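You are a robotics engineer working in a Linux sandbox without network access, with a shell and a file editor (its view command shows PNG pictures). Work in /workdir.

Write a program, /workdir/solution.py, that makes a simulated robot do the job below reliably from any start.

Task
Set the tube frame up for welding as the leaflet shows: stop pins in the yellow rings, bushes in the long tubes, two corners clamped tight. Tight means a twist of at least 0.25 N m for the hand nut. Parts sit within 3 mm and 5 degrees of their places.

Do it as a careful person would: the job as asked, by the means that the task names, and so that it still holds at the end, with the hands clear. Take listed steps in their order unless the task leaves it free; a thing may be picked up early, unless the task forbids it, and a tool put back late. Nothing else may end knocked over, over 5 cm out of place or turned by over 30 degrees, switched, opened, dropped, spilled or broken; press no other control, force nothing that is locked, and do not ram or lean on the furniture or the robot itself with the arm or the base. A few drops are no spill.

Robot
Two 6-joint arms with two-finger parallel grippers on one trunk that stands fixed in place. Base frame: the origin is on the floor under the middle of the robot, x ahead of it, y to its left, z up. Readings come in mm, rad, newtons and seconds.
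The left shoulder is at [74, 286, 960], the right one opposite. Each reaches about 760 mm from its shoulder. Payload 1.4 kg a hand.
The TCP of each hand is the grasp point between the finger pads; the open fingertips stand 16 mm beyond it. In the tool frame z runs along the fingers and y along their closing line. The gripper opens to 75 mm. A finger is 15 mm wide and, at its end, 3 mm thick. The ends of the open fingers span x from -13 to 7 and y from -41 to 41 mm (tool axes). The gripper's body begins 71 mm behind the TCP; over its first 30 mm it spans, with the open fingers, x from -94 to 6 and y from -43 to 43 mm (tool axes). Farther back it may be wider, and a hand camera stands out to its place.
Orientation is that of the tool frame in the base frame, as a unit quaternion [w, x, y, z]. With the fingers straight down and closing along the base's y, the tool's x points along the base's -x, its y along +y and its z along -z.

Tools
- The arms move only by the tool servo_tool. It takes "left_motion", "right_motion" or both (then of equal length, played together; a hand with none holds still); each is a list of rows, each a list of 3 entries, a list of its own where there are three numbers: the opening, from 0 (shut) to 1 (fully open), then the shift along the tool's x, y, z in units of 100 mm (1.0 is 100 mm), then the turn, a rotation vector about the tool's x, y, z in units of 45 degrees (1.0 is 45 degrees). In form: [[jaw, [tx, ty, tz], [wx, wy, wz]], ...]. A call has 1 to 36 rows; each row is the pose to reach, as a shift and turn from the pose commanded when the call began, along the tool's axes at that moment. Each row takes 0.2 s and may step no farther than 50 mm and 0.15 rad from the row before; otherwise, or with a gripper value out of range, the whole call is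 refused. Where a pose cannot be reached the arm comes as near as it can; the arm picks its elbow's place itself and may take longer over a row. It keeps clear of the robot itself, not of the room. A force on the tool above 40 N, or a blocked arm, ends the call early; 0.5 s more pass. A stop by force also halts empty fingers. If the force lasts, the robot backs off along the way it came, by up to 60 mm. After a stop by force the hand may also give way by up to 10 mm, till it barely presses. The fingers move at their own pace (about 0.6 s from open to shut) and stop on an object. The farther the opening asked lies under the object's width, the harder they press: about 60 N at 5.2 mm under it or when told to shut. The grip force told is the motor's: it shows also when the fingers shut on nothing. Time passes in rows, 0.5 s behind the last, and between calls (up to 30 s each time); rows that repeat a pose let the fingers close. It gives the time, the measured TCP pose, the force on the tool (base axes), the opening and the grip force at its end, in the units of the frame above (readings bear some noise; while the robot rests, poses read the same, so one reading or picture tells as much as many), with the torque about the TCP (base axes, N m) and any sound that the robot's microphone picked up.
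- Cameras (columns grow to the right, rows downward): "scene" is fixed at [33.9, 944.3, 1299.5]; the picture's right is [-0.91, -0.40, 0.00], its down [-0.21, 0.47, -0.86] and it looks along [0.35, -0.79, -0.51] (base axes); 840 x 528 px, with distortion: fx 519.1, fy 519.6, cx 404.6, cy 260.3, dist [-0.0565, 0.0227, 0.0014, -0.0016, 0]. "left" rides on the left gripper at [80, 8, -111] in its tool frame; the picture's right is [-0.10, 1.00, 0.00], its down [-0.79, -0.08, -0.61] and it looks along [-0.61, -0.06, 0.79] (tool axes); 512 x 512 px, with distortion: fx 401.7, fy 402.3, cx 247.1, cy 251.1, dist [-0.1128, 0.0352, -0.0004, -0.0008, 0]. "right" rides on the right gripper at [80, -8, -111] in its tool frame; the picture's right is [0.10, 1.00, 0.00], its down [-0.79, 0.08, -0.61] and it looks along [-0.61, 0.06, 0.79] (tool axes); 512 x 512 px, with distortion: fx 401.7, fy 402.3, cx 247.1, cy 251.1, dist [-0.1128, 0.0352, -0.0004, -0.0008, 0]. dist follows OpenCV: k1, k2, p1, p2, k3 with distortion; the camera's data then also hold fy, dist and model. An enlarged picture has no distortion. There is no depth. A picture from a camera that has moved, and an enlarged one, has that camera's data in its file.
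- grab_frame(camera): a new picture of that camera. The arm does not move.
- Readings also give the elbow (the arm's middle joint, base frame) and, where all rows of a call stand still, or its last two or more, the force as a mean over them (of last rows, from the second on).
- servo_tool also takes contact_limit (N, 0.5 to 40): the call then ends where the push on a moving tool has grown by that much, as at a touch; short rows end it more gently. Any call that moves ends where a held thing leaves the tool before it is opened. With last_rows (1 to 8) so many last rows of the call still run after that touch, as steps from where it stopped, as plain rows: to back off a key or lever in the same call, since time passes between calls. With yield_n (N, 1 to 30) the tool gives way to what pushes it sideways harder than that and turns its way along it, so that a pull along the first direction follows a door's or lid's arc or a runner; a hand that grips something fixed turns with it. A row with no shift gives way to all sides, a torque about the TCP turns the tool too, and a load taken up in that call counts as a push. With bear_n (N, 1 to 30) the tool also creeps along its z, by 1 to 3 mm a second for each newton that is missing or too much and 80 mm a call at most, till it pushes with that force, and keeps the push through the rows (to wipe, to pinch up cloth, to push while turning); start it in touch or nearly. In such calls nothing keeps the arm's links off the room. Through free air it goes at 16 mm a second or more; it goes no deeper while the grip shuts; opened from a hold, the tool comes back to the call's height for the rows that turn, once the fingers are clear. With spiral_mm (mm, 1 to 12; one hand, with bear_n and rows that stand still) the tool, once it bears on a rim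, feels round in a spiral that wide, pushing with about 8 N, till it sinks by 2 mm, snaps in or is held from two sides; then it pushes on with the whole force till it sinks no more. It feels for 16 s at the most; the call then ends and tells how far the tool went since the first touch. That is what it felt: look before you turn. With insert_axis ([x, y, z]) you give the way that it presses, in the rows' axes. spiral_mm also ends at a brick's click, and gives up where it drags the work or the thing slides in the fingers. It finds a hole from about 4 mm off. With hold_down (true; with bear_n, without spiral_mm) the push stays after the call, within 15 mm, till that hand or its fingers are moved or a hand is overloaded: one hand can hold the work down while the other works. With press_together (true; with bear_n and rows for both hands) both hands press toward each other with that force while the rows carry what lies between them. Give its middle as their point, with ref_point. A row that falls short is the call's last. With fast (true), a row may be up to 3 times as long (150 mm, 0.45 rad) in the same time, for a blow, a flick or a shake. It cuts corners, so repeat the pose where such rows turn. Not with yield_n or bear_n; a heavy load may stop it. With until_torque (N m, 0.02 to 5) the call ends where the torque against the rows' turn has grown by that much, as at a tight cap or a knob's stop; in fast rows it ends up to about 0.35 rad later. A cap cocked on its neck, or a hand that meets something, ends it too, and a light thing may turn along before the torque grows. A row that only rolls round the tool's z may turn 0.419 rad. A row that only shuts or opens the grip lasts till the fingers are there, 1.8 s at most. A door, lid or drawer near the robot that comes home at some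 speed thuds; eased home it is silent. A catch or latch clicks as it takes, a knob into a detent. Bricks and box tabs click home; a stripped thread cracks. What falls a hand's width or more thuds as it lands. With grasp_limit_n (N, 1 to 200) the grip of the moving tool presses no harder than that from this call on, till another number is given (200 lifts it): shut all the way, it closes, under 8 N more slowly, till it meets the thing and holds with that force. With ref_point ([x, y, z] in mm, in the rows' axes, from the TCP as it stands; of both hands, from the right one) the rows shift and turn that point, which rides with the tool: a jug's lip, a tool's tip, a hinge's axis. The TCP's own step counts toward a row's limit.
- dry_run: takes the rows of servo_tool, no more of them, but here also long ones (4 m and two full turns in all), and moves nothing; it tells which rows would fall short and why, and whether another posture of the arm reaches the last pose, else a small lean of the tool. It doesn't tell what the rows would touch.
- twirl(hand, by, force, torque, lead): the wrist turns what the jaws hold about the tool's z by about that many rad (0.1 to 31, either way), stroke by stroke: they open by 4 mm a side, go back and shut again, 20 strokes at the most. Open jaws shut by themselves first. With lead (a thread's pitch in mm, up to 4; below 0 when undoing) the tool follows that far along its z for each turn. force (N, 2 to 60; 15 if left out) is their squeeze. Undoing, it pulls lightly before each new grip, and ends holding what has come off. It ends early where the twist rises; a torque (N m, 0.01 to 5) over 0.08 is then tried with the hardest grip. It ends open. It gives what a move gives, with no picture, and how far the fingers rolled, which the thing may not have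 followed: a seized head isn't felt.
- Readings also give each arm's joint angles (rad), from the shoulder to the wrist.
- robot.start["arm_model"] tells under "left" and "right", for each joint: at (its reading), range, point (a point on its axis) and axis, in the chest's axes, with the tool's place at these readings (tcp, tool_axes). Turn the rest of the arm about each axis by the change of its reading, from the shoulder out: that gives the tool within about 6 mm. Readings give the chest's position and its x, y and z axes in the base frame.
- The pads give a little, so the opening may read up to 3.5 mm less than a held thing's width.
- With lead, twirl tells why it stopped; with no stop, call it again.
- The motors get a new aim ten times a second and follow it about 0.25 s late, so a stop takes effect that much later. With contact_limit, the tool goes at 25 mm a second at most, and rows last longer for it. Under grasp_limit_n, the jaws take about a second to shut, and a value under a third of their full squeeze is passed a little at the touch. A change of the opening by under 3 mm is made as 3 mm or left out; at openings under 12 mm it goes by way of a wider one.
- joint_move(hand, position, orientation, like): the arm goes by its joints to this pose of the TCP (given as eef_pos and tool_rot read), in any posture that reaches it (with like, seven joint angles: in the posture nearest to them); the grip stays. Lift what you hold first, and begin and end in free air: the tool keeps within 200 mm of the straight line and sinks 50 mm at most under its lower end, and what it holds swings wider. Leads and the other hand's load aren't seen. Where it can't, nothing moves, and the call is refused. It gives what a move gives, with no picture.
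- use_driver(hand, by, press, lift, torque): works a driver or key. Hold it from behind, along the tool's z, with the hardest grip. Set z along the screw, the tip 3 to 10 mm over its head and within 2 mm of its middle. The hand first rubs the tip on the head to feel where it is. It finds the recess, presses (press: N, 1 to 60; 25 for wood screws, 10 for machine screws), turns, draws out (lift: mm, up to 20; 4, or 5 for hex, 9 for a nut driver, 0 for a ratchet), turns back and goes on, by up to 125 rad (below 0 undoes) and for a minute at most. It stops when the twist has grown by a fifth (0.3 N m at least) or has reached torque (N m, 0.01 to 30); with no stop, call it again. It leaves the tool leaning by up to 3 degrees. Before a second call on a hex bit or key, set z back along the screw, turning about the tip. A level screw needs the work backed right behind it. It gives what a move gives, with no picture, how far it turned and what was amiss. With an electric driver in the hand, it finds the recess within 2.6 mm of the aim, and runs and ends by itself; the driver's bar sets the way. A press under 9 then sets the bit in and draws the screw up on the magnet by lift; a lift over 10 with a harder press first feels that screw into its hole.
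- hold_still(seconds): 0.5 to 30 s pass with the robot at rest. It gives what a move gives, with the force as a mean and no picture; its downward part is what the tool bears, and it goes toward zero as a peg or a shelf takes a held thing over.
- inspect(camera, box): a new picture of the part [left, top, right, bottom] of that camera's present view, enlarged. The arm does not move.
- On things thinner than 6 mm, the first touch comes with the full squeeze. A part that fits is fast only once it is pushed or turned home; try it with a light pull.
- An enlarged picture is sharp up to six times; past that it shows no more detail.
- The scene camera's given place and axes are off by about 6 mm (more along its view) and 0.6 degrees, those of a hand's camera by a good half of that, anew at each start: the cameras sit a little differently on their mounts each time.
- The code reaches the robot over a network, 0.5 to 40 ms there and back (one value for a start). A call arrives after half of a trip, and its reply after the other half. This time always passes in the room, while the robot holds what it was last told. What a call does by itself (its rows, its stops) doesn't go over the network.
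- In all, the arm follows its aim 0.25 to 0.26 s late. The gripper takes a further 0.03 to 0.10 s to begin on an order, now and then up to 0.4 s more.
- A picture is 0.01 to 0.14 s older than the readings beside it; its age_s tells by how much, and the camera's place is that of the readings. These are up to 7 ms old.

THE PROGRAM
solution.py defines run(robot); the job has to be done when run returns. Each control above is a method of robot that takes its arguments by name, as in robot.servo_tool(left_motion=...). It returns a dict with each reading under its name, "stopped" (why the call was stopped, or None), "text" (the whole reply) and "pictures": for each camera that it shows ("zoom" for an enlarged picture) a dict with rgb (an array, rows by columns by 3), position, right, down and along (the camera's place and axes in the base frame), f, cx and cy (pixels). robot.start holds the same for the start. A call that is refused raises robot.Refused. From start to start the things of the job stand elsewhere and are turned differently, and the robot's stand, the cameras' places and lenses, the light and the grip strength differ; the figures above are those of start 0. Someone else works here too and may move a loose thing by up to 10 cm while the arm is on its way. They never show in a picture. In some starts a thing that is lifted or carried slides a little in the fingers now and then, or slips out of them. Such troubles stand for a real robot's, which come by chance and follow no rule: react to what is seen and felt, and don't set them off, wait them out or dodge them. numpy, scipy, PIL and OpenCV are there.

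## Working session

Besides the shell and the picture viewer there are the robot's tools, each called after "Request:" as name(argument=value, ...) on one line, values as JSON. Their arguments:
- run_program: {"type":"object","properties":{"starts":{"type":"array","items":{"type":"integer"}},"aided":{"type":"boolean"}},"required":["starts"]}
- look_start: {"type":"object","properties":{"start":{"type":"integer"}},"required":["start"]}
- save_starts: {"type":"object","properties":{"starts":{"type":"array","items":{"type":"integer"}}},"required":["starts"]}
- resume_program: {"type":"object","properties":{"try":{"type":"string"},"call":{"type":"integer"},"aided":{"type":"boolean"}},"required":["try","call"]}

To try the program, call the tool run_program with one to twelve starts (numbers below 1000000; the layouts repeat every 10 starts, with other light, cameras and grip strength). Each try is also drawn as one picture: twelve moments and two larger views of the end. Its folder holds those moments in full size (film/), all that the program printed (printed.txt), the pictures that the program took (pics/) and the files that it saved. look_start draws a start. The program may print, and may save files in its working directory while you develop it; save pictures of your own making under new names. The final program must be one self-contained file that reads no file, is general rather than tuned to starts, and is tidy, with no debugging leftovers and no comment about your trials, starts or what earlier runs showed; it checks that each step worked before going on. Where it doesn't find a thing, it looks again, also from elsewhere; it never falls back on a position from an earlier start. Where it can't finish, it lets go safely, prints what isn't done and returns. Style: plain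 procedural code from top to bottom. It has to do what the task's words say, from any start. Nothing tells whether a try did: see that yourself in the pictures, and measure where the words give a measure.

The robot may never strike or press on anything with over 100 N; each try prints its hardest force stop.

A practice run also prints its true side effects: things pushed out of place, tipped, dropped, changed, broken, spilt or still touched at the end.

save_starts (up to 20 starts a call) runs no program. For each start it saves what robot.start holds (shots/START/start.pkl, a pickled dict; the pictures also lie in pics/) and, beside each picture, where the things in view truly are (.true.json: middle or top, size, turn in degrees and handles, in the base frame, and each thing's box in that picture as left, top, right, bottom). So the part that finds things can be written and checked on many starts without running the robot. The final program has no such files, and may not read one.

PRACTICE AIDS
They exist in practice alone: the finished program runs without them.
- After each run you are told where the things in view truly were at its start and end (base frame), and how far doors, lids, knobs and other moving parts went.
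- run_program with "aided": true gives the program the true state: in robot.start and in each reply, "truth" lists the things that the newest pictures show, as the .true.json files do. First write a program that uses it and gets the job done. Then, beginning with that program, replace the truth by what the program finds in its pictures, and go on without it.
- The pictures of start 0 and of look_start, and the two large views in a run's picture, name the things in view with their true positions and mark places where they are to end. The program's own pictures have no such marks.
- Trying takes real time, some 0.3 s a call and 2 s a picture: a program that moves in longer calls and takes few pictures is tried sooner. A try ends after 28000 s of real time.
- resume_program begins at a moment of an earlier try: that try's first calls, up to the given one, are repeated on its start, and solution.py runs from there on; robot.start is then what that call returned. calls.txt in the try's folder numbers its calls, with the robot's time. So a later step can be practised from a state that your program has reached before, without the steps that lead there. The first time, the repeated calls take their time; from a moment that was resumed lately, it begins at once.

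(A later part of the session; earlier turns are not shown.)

```bash
cd /workdir && cat src/p6*.py
```

```text
# ---------------------------------------------------------------- choosing grasps

# Width between the fingers, height of the fingertips in the part's frame, and places along the part.
GRIPS = {'pin': (24, 2.0, [0]), 'bush': (24, 6.5, [0]), 'washer': (26, -3.0, [0]), 'nut': (38.5, -7.0, [0]),
         'bar': (22, -4.5, [0, 15, -15, 32, -32]), 'short tube': (25, -8.5, [0, 15, -15, 30, -30]),
         'long tube': (25, -8.5, [0, 15, -15, 30, -30, 50, -50, 70, -70])}
# From roomy to tight: how far each finger opens, the margin kept round it, and the cost.
ROOMS = [(8, 7, 0.0), (5, 4, 0.5), (3, 2, 2.0)]
PAD, TIP = 10 * Z, 14 * Z
BODY = np.vstack([box(np.linspace(-95, 8, 7), np.linspace(-43, 43, 6), (-70, -93)),
                  box((30, 55), (-12, 12), (-118,)), box((79, 103), (-20, 0, 20), (-113, -137))]
                 + [circle(32, z, 8) - 44 * X for z in (-120, -150, -180)])


def finger_section(z):
    return [np.interp(-z, -FINGER[:, 0], FINGER[:, column]) for column in (1, 2)]


def finger_points(width, gap):
    """Points on the fingers round a part of this width, out to where they stand when each is open by the gap."""
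    rows = []
    for z in (16, 12, 8, 1, -6, -14, -23, -32, -43, -55, -68):
        back, thick = finger_section(z)
        sides = np.linspace(1, gap + thick, int((gap + thick) / 12) + 2) + width / 2
        rows.append(box(np.linspace(back, 7, int((7 - back) / 12) + 2), np.r_[sides, -sides], (z,)))
    return np.vstack(rows)


def span_of(kind):
    """For long parts, the distance from the middle at which a wrong turn is reckoned."""
    return 0.45 * radius_of(kind) if radius_of(kind) > 40 else 0


def is_lying(kind, T):
    """Whether the part is a round one that lies on its side."""
    return not span_of(kind) and abs(T[2, 2]) < 0.9


def part_points(kind):
    """Points all over the part's surface."""
    corners = np.vstack(SHAPES[kind]['solids'])
    if len(corners) > 8:
        return corners[::4]
    return np.linspace(corners[corners[:, 0] > 0], corners[corners[:, 0] > 0] * [-1, 1, 1], 25).reshape(-1, 3)


def widen(heights, margin):
    return cv2.dilate(heights, cv2.getStructuringElement(cv2.MORPH_ELLIPSE, (2 * margin + 1,) * 2))


def overlap(heights, tools, points, margins):
    """How far each tool pose has to rise for the points to keep their margins above the heights."""
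    points = carry(tools, points)
    return (height_at(heights, points) + margins - points[..., 2]).max(-1)


def surroundings(without=()):
    heights = height_map(STATE['things'], without)
    return {margin: widen(heights, margin) for margin in (0, 2, 4, 7, 12)}


def room_for(tools, width, maps):
    """For each tool pose the first of ROOMS that the hand has there, or their number for none."""
    rooms = np.full(len(tools), len(ROOMS))
    for index, (gap, margin, _) in list(enumerate(ROOMS))[::-1]:
        tried = np.flatnonzero(rooms == index + 1)
        fingers = finger_points(width, gap)
        clear = overlap(maps[margin], tools[tried], fingers, 1 + (16 - fingers[:, 2]) * margin / 100) < 0
        clear &= overlap(maps[12 if margin > 2 else 7], tools[tried], BODY, 2 + margin) < 0
        rooms[tried[clear]] = index
    return rooms


def grasps_of(kind):
    """Tool poses in the part's frame, and what each costs."""
    _, lowest, places = GRIPS[kind]
    leans = np.r_[-180:-145:10, -145:-30:5, -30:35:10, 35:57:3, 60:125:10, 125:150:5, 150:180:10]
    leans = leans if kind in ('pin', 'bush', 'nut') else leans[abs(leans) < 60]
    pad = np.array([-2 if kind == 'nut' else 0, 0, 10])
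    tips = np.array([(7, 0, 16), (-5, 0, 16), (-13, 0, 9), (-20, 0, 1)]) - pad
    grasps, costs = [], []
    for yaw, place, lean in itertools.product([0, np.pi][:1 + ('tube' in kind)], places, leans * DEG):
        slope = np.clip(lean, -0.8, 0.8)
        depth = (tips @ [np.sin(slope), 0, np.cos(slope)]).max()
        grasps.append(downward([place, 0, lowest + depth], yaw, lean) @ shift(-pad))
        costs.append((place / 30) ** 2 + 0.3 * ('shank' in SHAPES[kind] and lean < 0.1))
    return np.array(grasps), np.array(costs)


def stances(kind, T, may_roll=True):
    """Poses in which the part may be taken from T or left there, and what each costs."""
    period = SHAPES[kind]['period']
    if period < 180:
        return T @ spin(Z, np.arange(0, 360, 10) * DEG), np.zeros(36)
    rolls = np.array([0, 6, -6, 12, -12, 18, -18, 24, -24][:9 if may_roll else 1])
    edges = -np.c_[0 * rolls, np.sign(rolls) * GRIPS[kind][0] / 2, 0 * rolls + SHAPES[kind]['rests'][0][1]]
    rolled = shift(edges) @ spin(X, rolls * DEG) @ shift(-edges)
    poses = (T @ spin(Z, np.arange(0, 360, period) * DEG))[:, None] @ rolled
    return poses.reshape(-1, 4, 4), np.tile(abs(rolls) / 7, len(poses))


def strokes_from(free):
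    """For poses at steps of 10 degrees round a circle: how many degrees the hand can turn on clockwise from each."""
    return 10 * np.cumprod([np.roll(free, steps, 0) for steps in range(20)], 0)[1:].sum(0)


def chances(kind, poses, costs, grasps, maps):
    """For each hand and grasp: the least cost of holding the part in one of the poses, that pose and the room."""
    tools = poses[:, None] @ grasps
    costs = costs[:, None] + (np.arccos(np.clip(-tools[..., 2, 2], -1, 1)) / (40 * DEG)) ** 2
    if is_lying(kind, poses[0]):
        costs = costs + (tools[..., 2, 1] / 0.25) ** 2
    tried = costs < 7
    totals, rooms = np.full((2,) + costs.shape, np.inf), np.full(costs.shape, len(ROOMS))
    for total, hand in zip(totals, SIDE):
        total[tried] = costs[tried] + np.maximum(strain(hand, tools[tried]), strain(hand, shift(45 * Z) @ tools[tried]))
    tried = np.isfinite(totals).any(0)
    rooms[tried] = room_for(tools[tried], GRIPS[kind][0], maps)
    totals += np.array([cost for _, _, cost in ROOMS] + [np.inf])[rooms]
    if kind == 'nut' and poses[0, 2, 3] > STUD_TOP:
        strokes = np.array([strokes_from(np.isfinite(total)) for total in totals])
        totals += np.where(strokes < 90, np.inf, (170 - strokes).clip(0) / 30)
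    best = totals.argmin(1)
    return totals.min(1), poses[best], rooms[best, np.arange(len(grasps))]


def resting_places(thing, maps):
    """Free places where the part can be put down on its way: plain holes, the plate's top and the table."""
    kind, shape, places = thing['kind'], SHAPES[thing['kind']], []
    rests, flat = shape['rests'][:1 if span_of(kind) or thing['T'][2, 2] > 0.9 else 2], -widen(-maps[0], 4)
    if 'shank' in shape:
        places = [shift(hole + (rests[0][1] - shape['shank']) * Z) for hole in GRID[~RINGED]
                  if height_at(maps[12], hole + circle(12, 0, 8)).max() < 1]
        rests = rests[1:]
    for (roll, middle), x, y in itertools.product(rests, range(-175, 176, 50), range(-475, 476, 50)):
        support = height_at(maps[0], np.array([x, y]))
        if support in (TABLE, 0) and cv2.pointPolygonTest(STATE['table'], (x, y), True) > 0:
            for yaw in range(0, 360 if roll else shape['period'] if span_of(kind) else 1, 30):
                T = shift([x, y, support + middle]) @ spin(Z, yaw * DEG) @ spin(X, roll * DEG)
                points = carry(T, part_points(kind))
                if height_at(maps[12], points).max() <= support <= height_at(flat, points).min():
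                    places.append(T)
    return places


def ways_to_take(kind, T, grasps, maps):
    """Like chances, for a part that lies at T. A standing nut's lobes have to face the pads in pairs."""
    poses, costs = stances(kind, T)
    if kind == 'nut':
        costs = costs + np.array([0, 1.5, np.inf, 0.5 if is_lying(kind, T) else np.inf, np.inf, 1.5] * 6)
    return chances(kind, poses, 1.5 * costs, grasps, maps)


def plan_move(thing, goals, thorough):
    """The first move on the cheapest way of the part to one of the goals, or None. After setbacks the costs are
    shaken, so that another grasp gets its turn."""
    kind, maps = thing['kind'], surroundings([thing])
    grasps, grasp_costs = grasps_of(kind)
    take, taken, take_rooms = ways_to_take(kind, thing['T'], grasps, maps)
    take = take + grasp_costs + STATE['dice'].uniform(0, max(STATE['setbacks'] - 1, 0), take.shape)
    places = list(goals)
    options = [chances(kind, *stances(kind, T), grasps, maps) for T in places]
    leave = np.array([option[0] for option in options])
    if thorough and np.isfinite(take).any() and (take + leave).min() > 3.5:
        places += resting_places(thing, maps)
        options += [chances(kind, *stances(kind, T, False), grasps, maps) for T in places[len(goals):]]
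        at = np.array([option[0] for option in options])
        leave = np.concatenate([leave, np.inf + at[len(goals):]])
        for _ in range(3):
            onward = 2.5 + (at + grasp_costs + leave.min(0)).min((1, 2))
            leave[len(goals):] = (at + onward[:, None, None])[len(goals):]
    detours = np.array([length(T[:3, 3] - thing['T'][:3, 3]) / 2000 for T in places])
    totals = take + leave + detours[:, None, None]
    place, side, grasp = np.unravel_index(totals.argmin(), totals.shape)
    if not np.isfinite(totals.min()):
        return None
    _, left, leave_rooms = options[place]
    return dict(thing=thing, cost=totals.min(), take=take[side, grasp], hand=list(SIDE)[side], grasp=grasps[grasp],
                final=place < len(goals), place=places[place], taken=taken[side, grasp], left=left[side, grasp],
                gaps=[ROOMS[rooms[side, grasp]][0] for rooms in (take_rooms, leave_rooms)])


def plan_nudge(thing):
    """The grasp by which a long part on the plate is best slid into its place, or None."""
    kind, (grasps, grasp_costs) = thing['kind'], grasps_of(thing['kind'])
    poses, costs = stances(kind, thing['T'])
    take, taken, rooms = chances(kind, poses, 4 * costs, grasps, surroundings([thing]))
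    take = take + 0.1 * grasp_costs + 0.3 * np.array([[STATE[hand]['parked']] for hand in SIDE])
    side, grasp = np.unravel_index(take.argmin(), take.shape)
    if np.isfinite(take.min()):
        return dict(thing=thing, hand=list(SIDE)[side], grasp=grasps[grasp], taken=taken[side, grasp],
                    gaps=[ROOMS[rooms[side, grasp]][0]] * 2)


def slanted(angles):
    """Tool turns for rows of bearing, lean and roll."""
    return spin(Z, angles[..., 0]) @ spin(Y, np.pi - angles[..., 1]) @ spin(Z, angles[..., 2])


def hooked(angles, way, depth):
    """Places of the slanted tool at which its shut fingers reach the depth below the origin and stand just behind it,
    seen along the way; and how broadly they would bear on an edge there."""
    edges = [box((back, 7), (-thick, thick), (z,)) for z in range(16, -36, -3) for back, thick in [finger_section(z)]]
    side = np.cross(Z, way)
    ahead, across, up = np.moveaxis(carry(slanted(angles), np.vstack(edges)) @ np.c_[way, side, Z], -1, 0)
    ahead = np.where(up < up.min(1, keepdims=True) + depth, ahead, -99)
    weights = np.exp(ahead / 2) / np.exp(ahead / 2).sum(1, keepdims=True)
    middle = (weights * across).sum(1)
    breadth = (weights * abs(across - middle[:, None])).sum(1)
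    return -np.c_[ahead.max(1) + 5, middle, up.min(1) + depth] @ [way, side, Z], breadth


def touch_costs(hand, tools, maps):
    costs = strain(hand, tools)
    tried = np.isfinite(costs)
    blocked = np.maximum(overlap(maps[2], tools[tried], finger_points(0, 0), -1.5),
                         overlap(maps[7], tools[tried], BODY, 8))
    costs[tried] += np.where(blocked > 0, np.inf, 0)
    return costs


def drawn(T, touch, way):
    """The poses of a part that is pushed along the way at a point of its edge: off its middle, it swings round like
    a cart. None if that point is straight behind a long part."""
    shares, arm = np.linspace(8 / length(way), 1, 12), (touch - T[:3, 3]) * [1, 1, 0]
    angle = np.arctan2(np.cross(way, arm)[2], way @ arm) * (length(arm) > 25)
    turned = 2 * np.arctan(np.tan(angle / 2) * np.exp(-shares * length(way) / (1.7 * length(arm) + 1))) - angle
    if abs(angle) < 2.2 and abs(turned[-1]) < 50 * DEG:
        return shift(touch + np.outer(shares, way)) @ spin(Z, turned) @ shift(-touch) @ T


def pushes(thing, maps):
    """The free ways in which the part can be pushed over what it rests on. Gives for each direction and point of its
    edge the distances, each with what the push and a grasp after it cost."""
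    kind, T = thing['kind'], thing['T']
    (grasps, grasp_costs), surface = grasps_of(kind), carry(T, part_points(kind))
    axis = T[:3, 2] * is_lying(kind, T) + T[:3, 0] * bool(span_of(kind))
    shoulders = np.array([arm_base(hand, STATE[hand]['errors'])[:2, 3] for hand in SIDE])
    for along, degrees in itertools.product({0, 1.7 * span_of(kind), -1.7 * span_of(kind)}, range(0, 360, 10)):
        way, ends = spin(Z, degrees * DEG)[:3, 0], {}
        middle = T[:3, 3] + (along + 8 * is_lying(kind, T)) * axis
        behind = ((middle - surface) @ way)[abs((surface - middle) @ np.cross(Z, way)) < 9].max()
        touch = np.r_[(middle - behind * way)[:2], surface[:, 2].max()]
        for distance in (25, 45, 65, 90):
            poses = drawn(T, touch, distance * way)
            if poses is None or np.ptp(height_at(maps[0], carry(poses, part_points(kind)))) > 2 \
                    or cv2.pointPolygonTest(STATE['table'], poses[-1, :2, 3], True) < -25:
                break
            ease = (ways_to_take(kind, poses[-1], grasps, maps)[0] + grasp_costs).min()
            ends[distance] = min(ease, 9 + abs(length(poses[-1, :2, 3] - shoulders).min() - 430) / 15) + distance / 90 \
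                + 0.5 * (along != 0) + 5 * abs(axis @ way * np.cross(axis, way)[2])
        if ends:
            yield way, touch, ends


def plan_drag(thing):
    """How to hook the shut fingers behind a part that cannot be grasped and draw it to a better place; or None.
    The hand may come more upright on the way."""
    kind, T, maps, whole, plans = thing['kind'], thing['T'], surroundings([thing]), surroundings(), []
    every = box(range(0, 360, 10), range(0, 76, 5), range(-120, 121, 15)) * DEG
    deepest = min(np.ptp(np.vstack(solids_of(thing))[:, 2]), 24 if is_lying(kind, T) else 14)
    shares, options = np.linspace(0, 1, 4)[:, None, None], list(pushes(thing, maps))
    for hand in SIDE:
        angles = every[np.isfinite(strain(hand, shift(T[:3, 3] + 30 * Z) @ slanted(every)))]
        for (way, touch, ends), depth in itertools.product(options[:len(angles) * 999], {deepest, min(deepest, 8)}):
            places, breadth = hooked(angles, way, depth)
            tools = shift(touch + places) @ slanted(angles)
            costs = angles[:, 1] ** 2 + np.exp(-breadth / 3) + (deepest - depth) / 8 \
                + touch_costs(hand, tools, whole) + strain(hand, shift(35 * Z) @ tools)
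            some = np.repeat(np.argsort(costs)[:min(40, np.isfinite(costs).sum())], 2)
            rising = np.resize([0, 0.3 * DEG], len(some))
            for distance in list(ends)[:len(some)]:
                tips = carry(tools[some], [TIP])[:, 0] + shares * (distance + 7) * way
                strokes = shift(tips) @ slanted(angles[some] - shares * np.outer(rising * distance, Y)) @ shift(-TIP)
                totals = costs[some] + touch_costs(hand, shift(2 * Z) @ strokes[1:], maps).mean(0) + 0.5 * (rising > 0)
                cost = totals.min() + ends[distance] + STATE['dice'].uniform(0, STATE['setbacks'] / 2)
                plans.append(dict(thing=thing, cost=cost, hand=hand, stroke=strokes[:, totals.argmin()],
                                  way=distance * way))
                plans[-1].update(ease=ends[distance], depth=depth, touch=touch, angles=angles[some[totals.argmin()]] / DEG)  # DBG
    return min((plan for plan in plans if plan['cost'] < np.inf), key=lambda plan: plan['cost'], default=None)
```

```bash
cd /workdir && cat src/p7*.py src/p8*.py
```

```text
# ---------------------------------------------------------------- moving the arms

def note(reply):
    """Keep the readings, with those of the joints and of the tool merged into one set of joint angles."""
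    for hand in SIDE:
        q = np.array(reply[hand + '_joint angles'])[[0, 1, 3, 4, 5, 6]]
        if hand == 'left':
            q = q * [-1, 1, 1, 1, -1, -1] + [0, 0, 0, 0, np.pi, 0]
        tool = shift(reply[hand + '_eef_pos'])
        tool[:3, :3] = Rotation.from_quat(np.roll(reply[hand + '_tool_rot'], -1)).as_matrix()
        noise = np.array([0.2, 0.2, 0.2, 0.001, 0.001, 0.001]) / 0.0007
        miss, effect = step_of(inverse(shoulder(hand) @ chain(q)[-1]) @ tool) / noise, slopes(q) / noise[:, None]
        STATE[hand].update(read=q + np.linalg.solve(effect.T @ effect + np.eye(6), effect.T @ miss),
                           width=reply[hand + '_width'], torque=np.array(reply[hand + '_ft_torque']))


def drive(hand):
    return np.tanh((STATE[hand]['command'] - STATE[hand]['read']) / 0.003)


def tool_now(hand):
    return true_tool(hand, STATE[hand]['read'], drive(hand))


def jump(hand, q):
    """Go to q by the joints. After a stop this also makes the arm's command known again."""
    q = within_range(q)
    T = shoulder(hand) @ chain(q)[-1]
    note(STATE['robot'].joint_move(hand=hand, position=T[:3, 3].tolist(),
                                   orientation=np.roll(Rotation.from_matrix(T[:3, :3]).as_quat(), 1).tolist()))
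    STATE[hand].update(command=q, lost=False)


def play(hand, commands, **limits):
    """Send one row for each set of joint angles. A stop is an error unless limits asked for one."""
    arm, commands = STATE[hand], within_range(commands)
    steps = step_of(inverse(chain(arm['command'])[-1]) @ chain(commands)[-1])
    rows = [[arm['jaw'] / 75, (step[:3] / 100).tolist(), (step[3:] / (45 * DEG)).tolist()] for step in steps]
    reply = STATE['robot'].servo_tool(**{hand + '_motion': rows}, **limits)
    note(reply)
    log_move(hand, commands, reply)  # DBG
    arm['command'] = commands[-1]
    if reply['stopped']:
        arm.update(command=arm['read'], lost=True)
        if not limits:
            raise RuntimeError(f"the {hand} arm stopped: {reply['stopped']}")
    return reply['stopped']


def set_jaw(hand, opening):
    STATE[hand]['jaw'] = min(opening, 75)
    play(hand, np.array([STATE[hand]['command']] * 2))


def steer(hand, path, pace=1.0, **limits):
    """Make the motors follow the path, starting and ending gently. The command leads each of them by what it
    lately lagged in that direction. Gives the way in which each joint moved last."""
    arm = STATE[hand]
    last, way, commands = arm['read'], np.zeros(6), [arm['command']]
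    for q in path:
        moved = abs(q - last) > 0.25 * DEG
        way, last = np.where(moved, np.sign(q - last), way), np.where(moved, q, last)
        commands.append(q + np.select([way > 0, way < 0], arm['leads'], arm['command'] - arm['read']))
    commands = within_range(commands)
    tools = chain(commands)[-1]
    steps = step_of(inverse(tools[:-1]) @ tools[1:])
    efforts = np.max([length(steps[:, :3]) / 44, length(steps[:, 3:]) / 0.135,
                      abs(np.diff(commands, axis=0)).max(1) / 0.16], 0)
    ends = np.r_[0, np.cumsum(efforts / pace + 1e-9)]
    pieces = int(ends[-1] / min(30, 19 / pace)) + 1
    count = int(ends[-1] / pieces) + 4
    speeds = np.minimum(1, np.minimum(np.arange(1, count + 1) / 2, np.arange(count, 0, -1) / 4))
    for piece in range(pieces):
        at = (piece + np.cumsum(speeds) / speeds.sum()) * ends[-1] / pieces
        if play(hand, np.stack([np.interp(at, ends, column) for column in commands.T], 1), **limits):
            break
    return way


def learn_leads(hand, way, share, spill):
    """After a move through free air, take up a share of the lag that was not foreseen; spill is the share that
    goes to the other direction, as after a change of place or load."""
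    arm = STATE[hand]
    news = np.select([way > 0, way < 0], arm['command'] - arm['read'] - arm['leads']).clip(-2 * DEG, 2 * DEG)
    arm['leads'] = arm['leads'] + news * np.where([way > 0, way < 0], share, spill)
    half = np.clip((arm['leads'][0] - arm['leads'][1]) / 2, 0.5 * FRICTION_LAG, 1.5 * FRICTION_LAG)
    arm['leads'] = np.where([way < 0, way > 0], arm['leads'][::-1] + [2 * half, -2 * half], arm['leads'])


def line(start, end):
    step = step_of(inverse(start) @ end)
    return start @ pose_of(np.linspace(0, 1, int(length(step * [1, 1, 1, 100, 100, 100])) + 3)[1:, None] * step)


def glide(hand, stations, pace=0.25, point=10 * Z, **limits):
    """Move straight through the stations. A joint with next to no way to go would stick, so it is left where it
    is and the others make up for it at the given point of the tool."""
    arm, stations = STATE[hand], [tool_now(hand), *stations]
    poses = np.concatenate([line(start, end) for start, end in zip(stations, stations[1:])])
    path = joints_for(hand, poses, drive(hand))
    moving = abs(path - arm['read']).max(0) > 0.7 * DEG
    if not moving.any():
        return np.zeros(6)
    way = np.where(moving, np.sign(path[-1] - arm['read']), drive(hand))
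    path = np.where(moving, path, arm['read'])
    weights = np.array([1, 1, 1, 30, 30, 30])
    for q, pose in zip(path, poses):
        miss = step_of(inverse(true_tool(hand, q, way) @ shift(point)) @ pose @ shift(point)) * weights
        effect = slopes(q)[:, moving]
        effect[:3] += np.cross(effect[3:].T, point).T
        effect *= weights[:, None]
        q[moving] += np.linalg.solve(effect.T @ effect + 400 * np.eye(moving.sum()), effect.T @ miss)
    return steer(hand, path, pace, **limits)


def levers(hand, q, point):
    """How the point of the tool moves with each joint, per rad."""
    effect = slopes(q)
    return true_tool(hand, q)[:3, :3] @ (effect[:3] + np.cross(effect[3:].T, point).T)


def pressing(hand, path, point, force):
    """The path with each joint so far ahead that the point of the tool pushes with the force, in newtons."""
    return np.array([q + force @ levers(hand, q, point) / STIFFNESS for q in path])


def relax(hand):
    """Stop pushing on whatever the hand touches."""
    arm = STATE[hand]
    play(hand, np.linspace(arm['command'], arm['read'] + arm['leads'].mean(0), 5)[1:])


def gap_between(goal, tool, point):
    return carry(goal, [point])[0] - carry(tool, [point])[0]


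def gap_to(hand, goal, point):
    return gap_between(goal, tool_now(hand), point)


def trim(hand, goal, point, tolerance, span=0, slant=Z):
    """Bring the point of the tool to its place in the goal pose by small moves of elbow and wrist, which stick least.
    tolerance is (across, along slant); a wrong turn about the vertical counts as it does at the distance span."""
    arm = STATE[hand]
    for _ in range(7):
        now, miss = tool_now(hand), gap_to(hand, goal, point)
        miss = np.r_[miss - slant * np.clip(miss[2], -tolerance[1], tolerance[1]), span * step_of(goal @ inverse(now))[5]]
        say('  trim', miss, (arm['command'] - arm['read']) / DEG)  # DBG
        if length(miss) < tolerance[0]:
            return True
        effect = np.vstack([levers(hand, arm['read'], point), span * now[2, :3] @ slopes(arm['read'])[3:]])
        effect *= [0, 0, abs(miss[2]) > 0.3, 1, 1, span > 0]
        change = np.linalg.solve(effect.T @ effect + 200 * np.eye(6), effect.T @ miss).clip(-2 * DEG, 2 * DEG)
        change *= abs(change) * length(effect.T) > 0.4
        slack = np.select([change > 0, change < 0], arm['leads'] - arm['command'] + arm['read'])
        play(hand, (arm['command'] + 0.8 * change + 0.55 * slack * (slack * change > 0))[None])
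    return False


def approach(hand, goal, point, tolerance, span=0):
    learn_leads(hand, glide(hand, [goal], 0.3, point), 0.4, 0.2)
    trim(hand, goal, point, tolerance, span)


def rise(hand, height):
    way = glide(hand, [shift(height * Z) @ tool_now(hand)], 0.4)
    if STATE[hand]['lost']:
        jump(hand, STATE[hand]['read'])
    elif height > 25:
        learn_leads(hand, way, 0.5, 0.4)


def hand_points(hand):
    """Points on the hand and on what it holds, in the tool's frame."""
    arm, held = STATE[hand], STATE[hand]['held']
    points = [BODY, finger_points(max(arm['width'], arm['jaw']), 0)]
    return np.vstack(points + ([carry(arm['grip'], part_points(held['kind']))] if held else []))


def travel(hand, goal, jaw=None):
    """Go to the joint angles in an arch over everything, once the other arm is out of the way."""
    arm, other = STATE[hand], STATE[[name for name in SIDE if name != hand][0]]
    if not other['parked']:
        park(other['name'])
    arm['jaw'] = arm['jaw'] if jaw is None else min(jaw, 75)
    heights, points = widen(height_map(STATE['things'], [arm['held']]), 18).clip(TALLEST - 5), hand_points(hand)
    share = np.linspace(0, 1, 61)[:, None]
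    tools = true_tool(hand, arm['read'] + share * (goal - arm['read']))
    inward = (arm_base(hand, arm['errors'])[:3, 3] - tools[:, :3, 3]) * [1, 1, 0]
    routes = []
    for pull in (0, -50, 40, 90, 150):
        pulled = shift(inward / length(inward)[:, None] * pull * np.sin(np.pi * share)) @ tools
        lift = overlap(heights, pulled, points, 15).clip(0)
        lift = np.minimum(np.maximum.accumulate(lift), np.maximum.accumulate(lift[::-1])[::-1])
        way = np.r_[0, np.cumsum(length(np.diff(pulled[:, :3, 3], axis=0)))]
        lift = np.maximum(0, (lift - 0.8 * np.maximum(0, abs(way - way[:, None]) - 10)).max(1))
        over = shift(lift[:, None] * Z) @ pulled
        path = joints_for(hand, np.concatenate([line(tools[0], over[0]), over, line(over[-1], tools[-1])]))
        reached = true_tool(hand, within_range(joints_for(hand, over)))
        faults = overlap(heights, reached, points, 10).clip(0) + crowding(hand, reached)
        routes.append((lift.max() + 0.5 * abs(pull) + 20 * faults.max(), path))
    path = min(routes, key=lambda route: route[0])[1]
    arm['parked'] = False
    way = steer(hand, path + np.linspace(0, 1, len(path))[:, None] * (goal - path[-1]), 0.7 if arm['held'] else 1.0)
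    if abs(arm['command'] - arm['read']).max() > 5 * DEG:
        jump(hand, goal)
    else:
        learn_leads(hand, way, 0.5, 0.4)


def polar(hand, degrees, radius, height, tilt):
    """Joint angles for a hand that points outward from its shoulder, turned by the degrees to its own side."""
    return unchain(spin(Z, degrees * DEG * SIDE[hand]) @ downward([radius, 0, height - 960], 0, tilt * DEG))


def park(hand):
    travel(hand, polar(hand, 55, 270, 1000, 3))
    STATE[hand]['parked'] = True


# ---------------------------------------------------------------- looking about

PARTS = {'rack': 1, 'long tube': 2, 'short tube': 2, 'bar': 2, 'nut': 2, 'bush': 2, 'washer': 2, 'pin': 8}


def snap(hand):
    arm = STATE[hand]
    picture = STATE['robot'].grab_frame(camera=hand)['pictures'][hand]
    view = make_view(hand, picture, arm['read'], drive(hand), arm['width'])
    log_view(view)  # DBG
    return view


def look(hand):
    """A new view, set right by the plate where that shows. With an empty hand it also refines the arm's errors."""
    view = snap(hand)
    before = view['camera']  # DBG
    sighting = sight_plate(view, view['camera'], 0.7)
    if sighting: say('sight', step_of(mount(hand) @ inverse(before) @ view['camera'] @ inverse(mount(hand))) / [1, 1, 1, DEG, DEG, DEG])  # DBG
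    if sighting and not STATE[hand]['held']:
        STATE[hand]['sightings'].append(sighting)
        calibrate(hand)
    return view


def lookouts(hand, clearance):
    """Many tool poses from which the hand may take a picture."""
    low, high = [-1.5, 170, -170, -0.6, -0.5, -1.7], [1.5, 680, 130, 1.0, 0.5, 1.7]
    bearing, radius, height, pitch, side, roll = np.random.default_rng(0).uniform(low, high, (9000, 6)).T
    tools = arm_base(hand, STATE[hand]['errors']) @ spin(Z, bearing) @ shift(np.c_[radius, 0 * radius, height]) \
        @ spin(Y, np.pi - pitch) @ spin(X, side) @ spin(Z, roll)
    places = carry(inverse(STATE['floor']), tools[:, :3, 3])
    apart = length(places[:, :2] + [-60, 300 * SIDE[hand]])
    tools = tools[(strain(hand, tools) < 0.1) & (places[:, 0] > 230) & (apart > 340)]
    heights = widen(height_map(STATE['things']), 30).clip(TALLEST - 10)
    return tools[overlap(heights, tools, np.vstack([BODY, finger_points(0, 0)[::4]]), clearance) < 0]


def visibility(hand, tools, spots, heights, sharp):
    """From 0 to 1, how well the camera at each tool pose shows each spot; nearer than sharp is no better."""
    cameras = (tools @ mount(hand)).astype(np.float32)
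    seen = carry(inverse(cameras), spots)
    across, down = (seen[..., k] / np.maximum(seen[..., 2], 1) for k in (0, 1))
    inside = (abs(across) < 0.56) & (down > -0.56) & (down < np.minimum(0.4, abs(across) * 1.2 - 0.22))
    rays = (cameras[:, None, :3, 3] - spots) / length(seen)[..., None]
    for distance in (22, 35, 55, 85, 130, 190):
        inside &= height_at(heights, spots + distance * rays) < spots[:, 2] + distance * rays[..., 2]
    return inside * np.clip(rays[..., 2] / 0.5 - 0.6, 0, 1) * np.minimum(1, sharp / length(seen)) ** 2


def look_over(spots, count, sharp=330, without=()):
    """Take views that together show the spots best, unlike the views taken lately for the same end."""
    heights = height_map(STATE['things'], without)
    poses = {hand: lookouts(hand, 30) for hand in SIDE}
    worth = np.vstack([visibility(hand, some, spots, heights, sharp) for hand in SIDE
                       for some in np.array_split(poses[hand], 20)])
    options = [(hand, T) for hand in SIDE for T in poses[hand]]
    eyes = np.array([(T @ mount(hand))[:3, 3] for hand, T in options])
    ease = np.array([0.8 if STATE[hand]['parked'] and count < 4 else 1.0 for hand, _ in options])
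    need, chosen = np.ones(len(spots)), []
    for _ in range(count):
        fresh = np.clip(length(eyes[:, None] - STATE['eyes'][-count - 3:]).min(1) / 90, 0.3, 1)
        best = np.argmax(worth @ need * ease * fresh)
        need *= 1 - 0.7 * worth[best]
        STATE['eyes'].append(eyes[best])
        chosen.append((options[best][0], joints_for(*options[best])))
    views = []
    for hand, q in sorted(chosen, key=lambda one: (STATE[one[0]]['parked'], one[0], -one[1][0] * SIDE[one[0]])):
        travel(hand, q, 0)
        views.append(look(hand))
    return views


def find_plate():
    """Find the plate and each arm's errors against it."""
    for hand in SIDE:
        jump(hand, polar(hand, 55, 270, 1000, 3))
    views = []
    for hand in SIDE:
        for pose in ((-15, 380, 1060, 28), (-48, 380, 1060, 28), (-35, 280, 1010, 3)):
            travel(hand, polar(hand, *pose), 0)
            views.append(snap(hand))
    middle = rough_plate(views)
    if middle is None:
        raise RuntimeError('the plate was not found')
    STATE['floor'] = shift(-middle) @ STATE['floor']
    STATE['things'] = [part('leaflet', shift([130, y, TABLE])) for y in (-120, 120)]
    for hand in list(SIDE)[::-1]:
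        tools = lookouts(hand, 55)
        worth = visibility(hand, tools, GRID, height_map([]), 260).sum(1)
        q = joints_for(hand, tools[worth > 0.45 * worth.max()])
        own = [view for view in views if view['hand'] == hand]
        for _ in range(3):
            chosen = [view['q'] for view in own]
            for _ in range(7):
                chosen.append(q[length(q[:, None] - chosen).min(1).argmax()])
            for pose in sorted(chosen[len(own):], key=lambda pose: pose[5]):
                travel(hand, pose, 0)
                own.append(snap(hand))
            STATE[hand].update(errors=ERROR_MEAN.copy(), sightings=[])
            if learn_errors(hand, own):
                break
        else:
            raise RuntimeError(f'the {hand} camera could not measure the plate')
        say(hand, len(STATE[hand]['sightings']), calibrate(hand), STATE[hand]['errors'][0] / DEG, STATE[hand]['errors'][4, :3])  # DBG
        views = [view for view in views if view['hand'] != hand] + own
    STATE['things'] = find_leaflet(views) or STATE['things']
    return views


def table_spots(step):
    spots = box(np.arange(-220, 360, step), np.arange(-590, 591, step), (TABLE + 24,))
    spots[:, 2] = height_at(height_map(STATE['things']), spots) + 24
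    return spots[spots[:, 2] < 55]


def missing(kind):
    return PARTS[kind] - sum(thing['kind'] == kind for thing in STATE['things'])


def search(kinds, views, near=np.zeros(3), within=np.inf):
    """Find the missing parts of these kinds in the views, looking closer at doubtful finds and taking more views."""
    spots = table_spots(min(36, within / 6))
    spots = spots[length(spots[:, :2] - near[:2]) < within]
    for attempt, sure in enumerate((0.8, 0.78, 0.7)):
        doubtful = [thing for kind in kinds if missing(kind)
                    for thing in discover(views, kind, missing(kind), near, within, sure)[:missing(kind) + 1]]
        if attempt == 2 or not any(missing(kind) for kind in kinds):
            break
        for thing in doubtful:
            views += look_over(thing['T'][:3, 3] + square(10, 10), 2, 200)
        if attempt or not doubtful:
            views += look_over(spots, 8 if within > 200 else 3, 260)


def forget(thing):
    STATE['things'] = [other for other in STATE['things'] if other is not thing]


def review(sought, within):
    """Look over the region round the sought part's last place for it, and for any other that has left its place.
    If that place is its goal, it may well be there after all."""
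    near, kinds = sought['T'][:3, 3], set()
    spots = near + square(10, 10)
    if misplacement(sought)[0] > 0.1:
        forget(sought)
        spots, kinds = table_spots(within / 6), {sought['kind']}
    views = look_over(spots[length(spots[:, :2] - near[:2]) < within], 3, 240, [sought])
    for thing in [thing for thing in STATE['things'] if thing['kind'] in GRIPS and not thing['placed']]:
        kind, T, heights = thing['kind'], thing['T'], height_map(STATE['things'], [thing])
        close = [view for view in views if length(view['camera'][:3, 3] - T[:3, 3]) < 380
                 and match(view, kind, T, heights)[1] > 0.5]
        if close and locate(close, kind, [(0, T)], 6, heights)[0] < 0.42:
            say('GONE', kind, T[:3, 3])  # DBG
            forget(thing)
            kinds.add(kind)
    search([kind for kind in PARTS if kind in kinds], views, near, within + 60 * (len(kinds) > 1))
    say('REVIEWED', len(views), {kind: missing(kind) for kind in kinds}, [(t['kind'], round(t['score'], 2), t['T'][:3, 3].round(), t['T'][:3, 2].round(2)) for t in STATE['things'][-1:]])  # DBG


def take_stock():
    STATE.update(floor=shift([0, 0, -770]), things=[])
    for hand in SIDE:
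        STATE[hand].update(errors=ERROR_MEAN.copy(), sightings=[])
    views = find_plate()
    views += look_over(table_spots(36), 16)
    search(list(PARTS), views)
    places = [thing['T'][:2, 3] for thing in STATE['things']] + list(GRID[:, :2])
    STATE['table'] = cv2.convexHull(np.float32(places))
```

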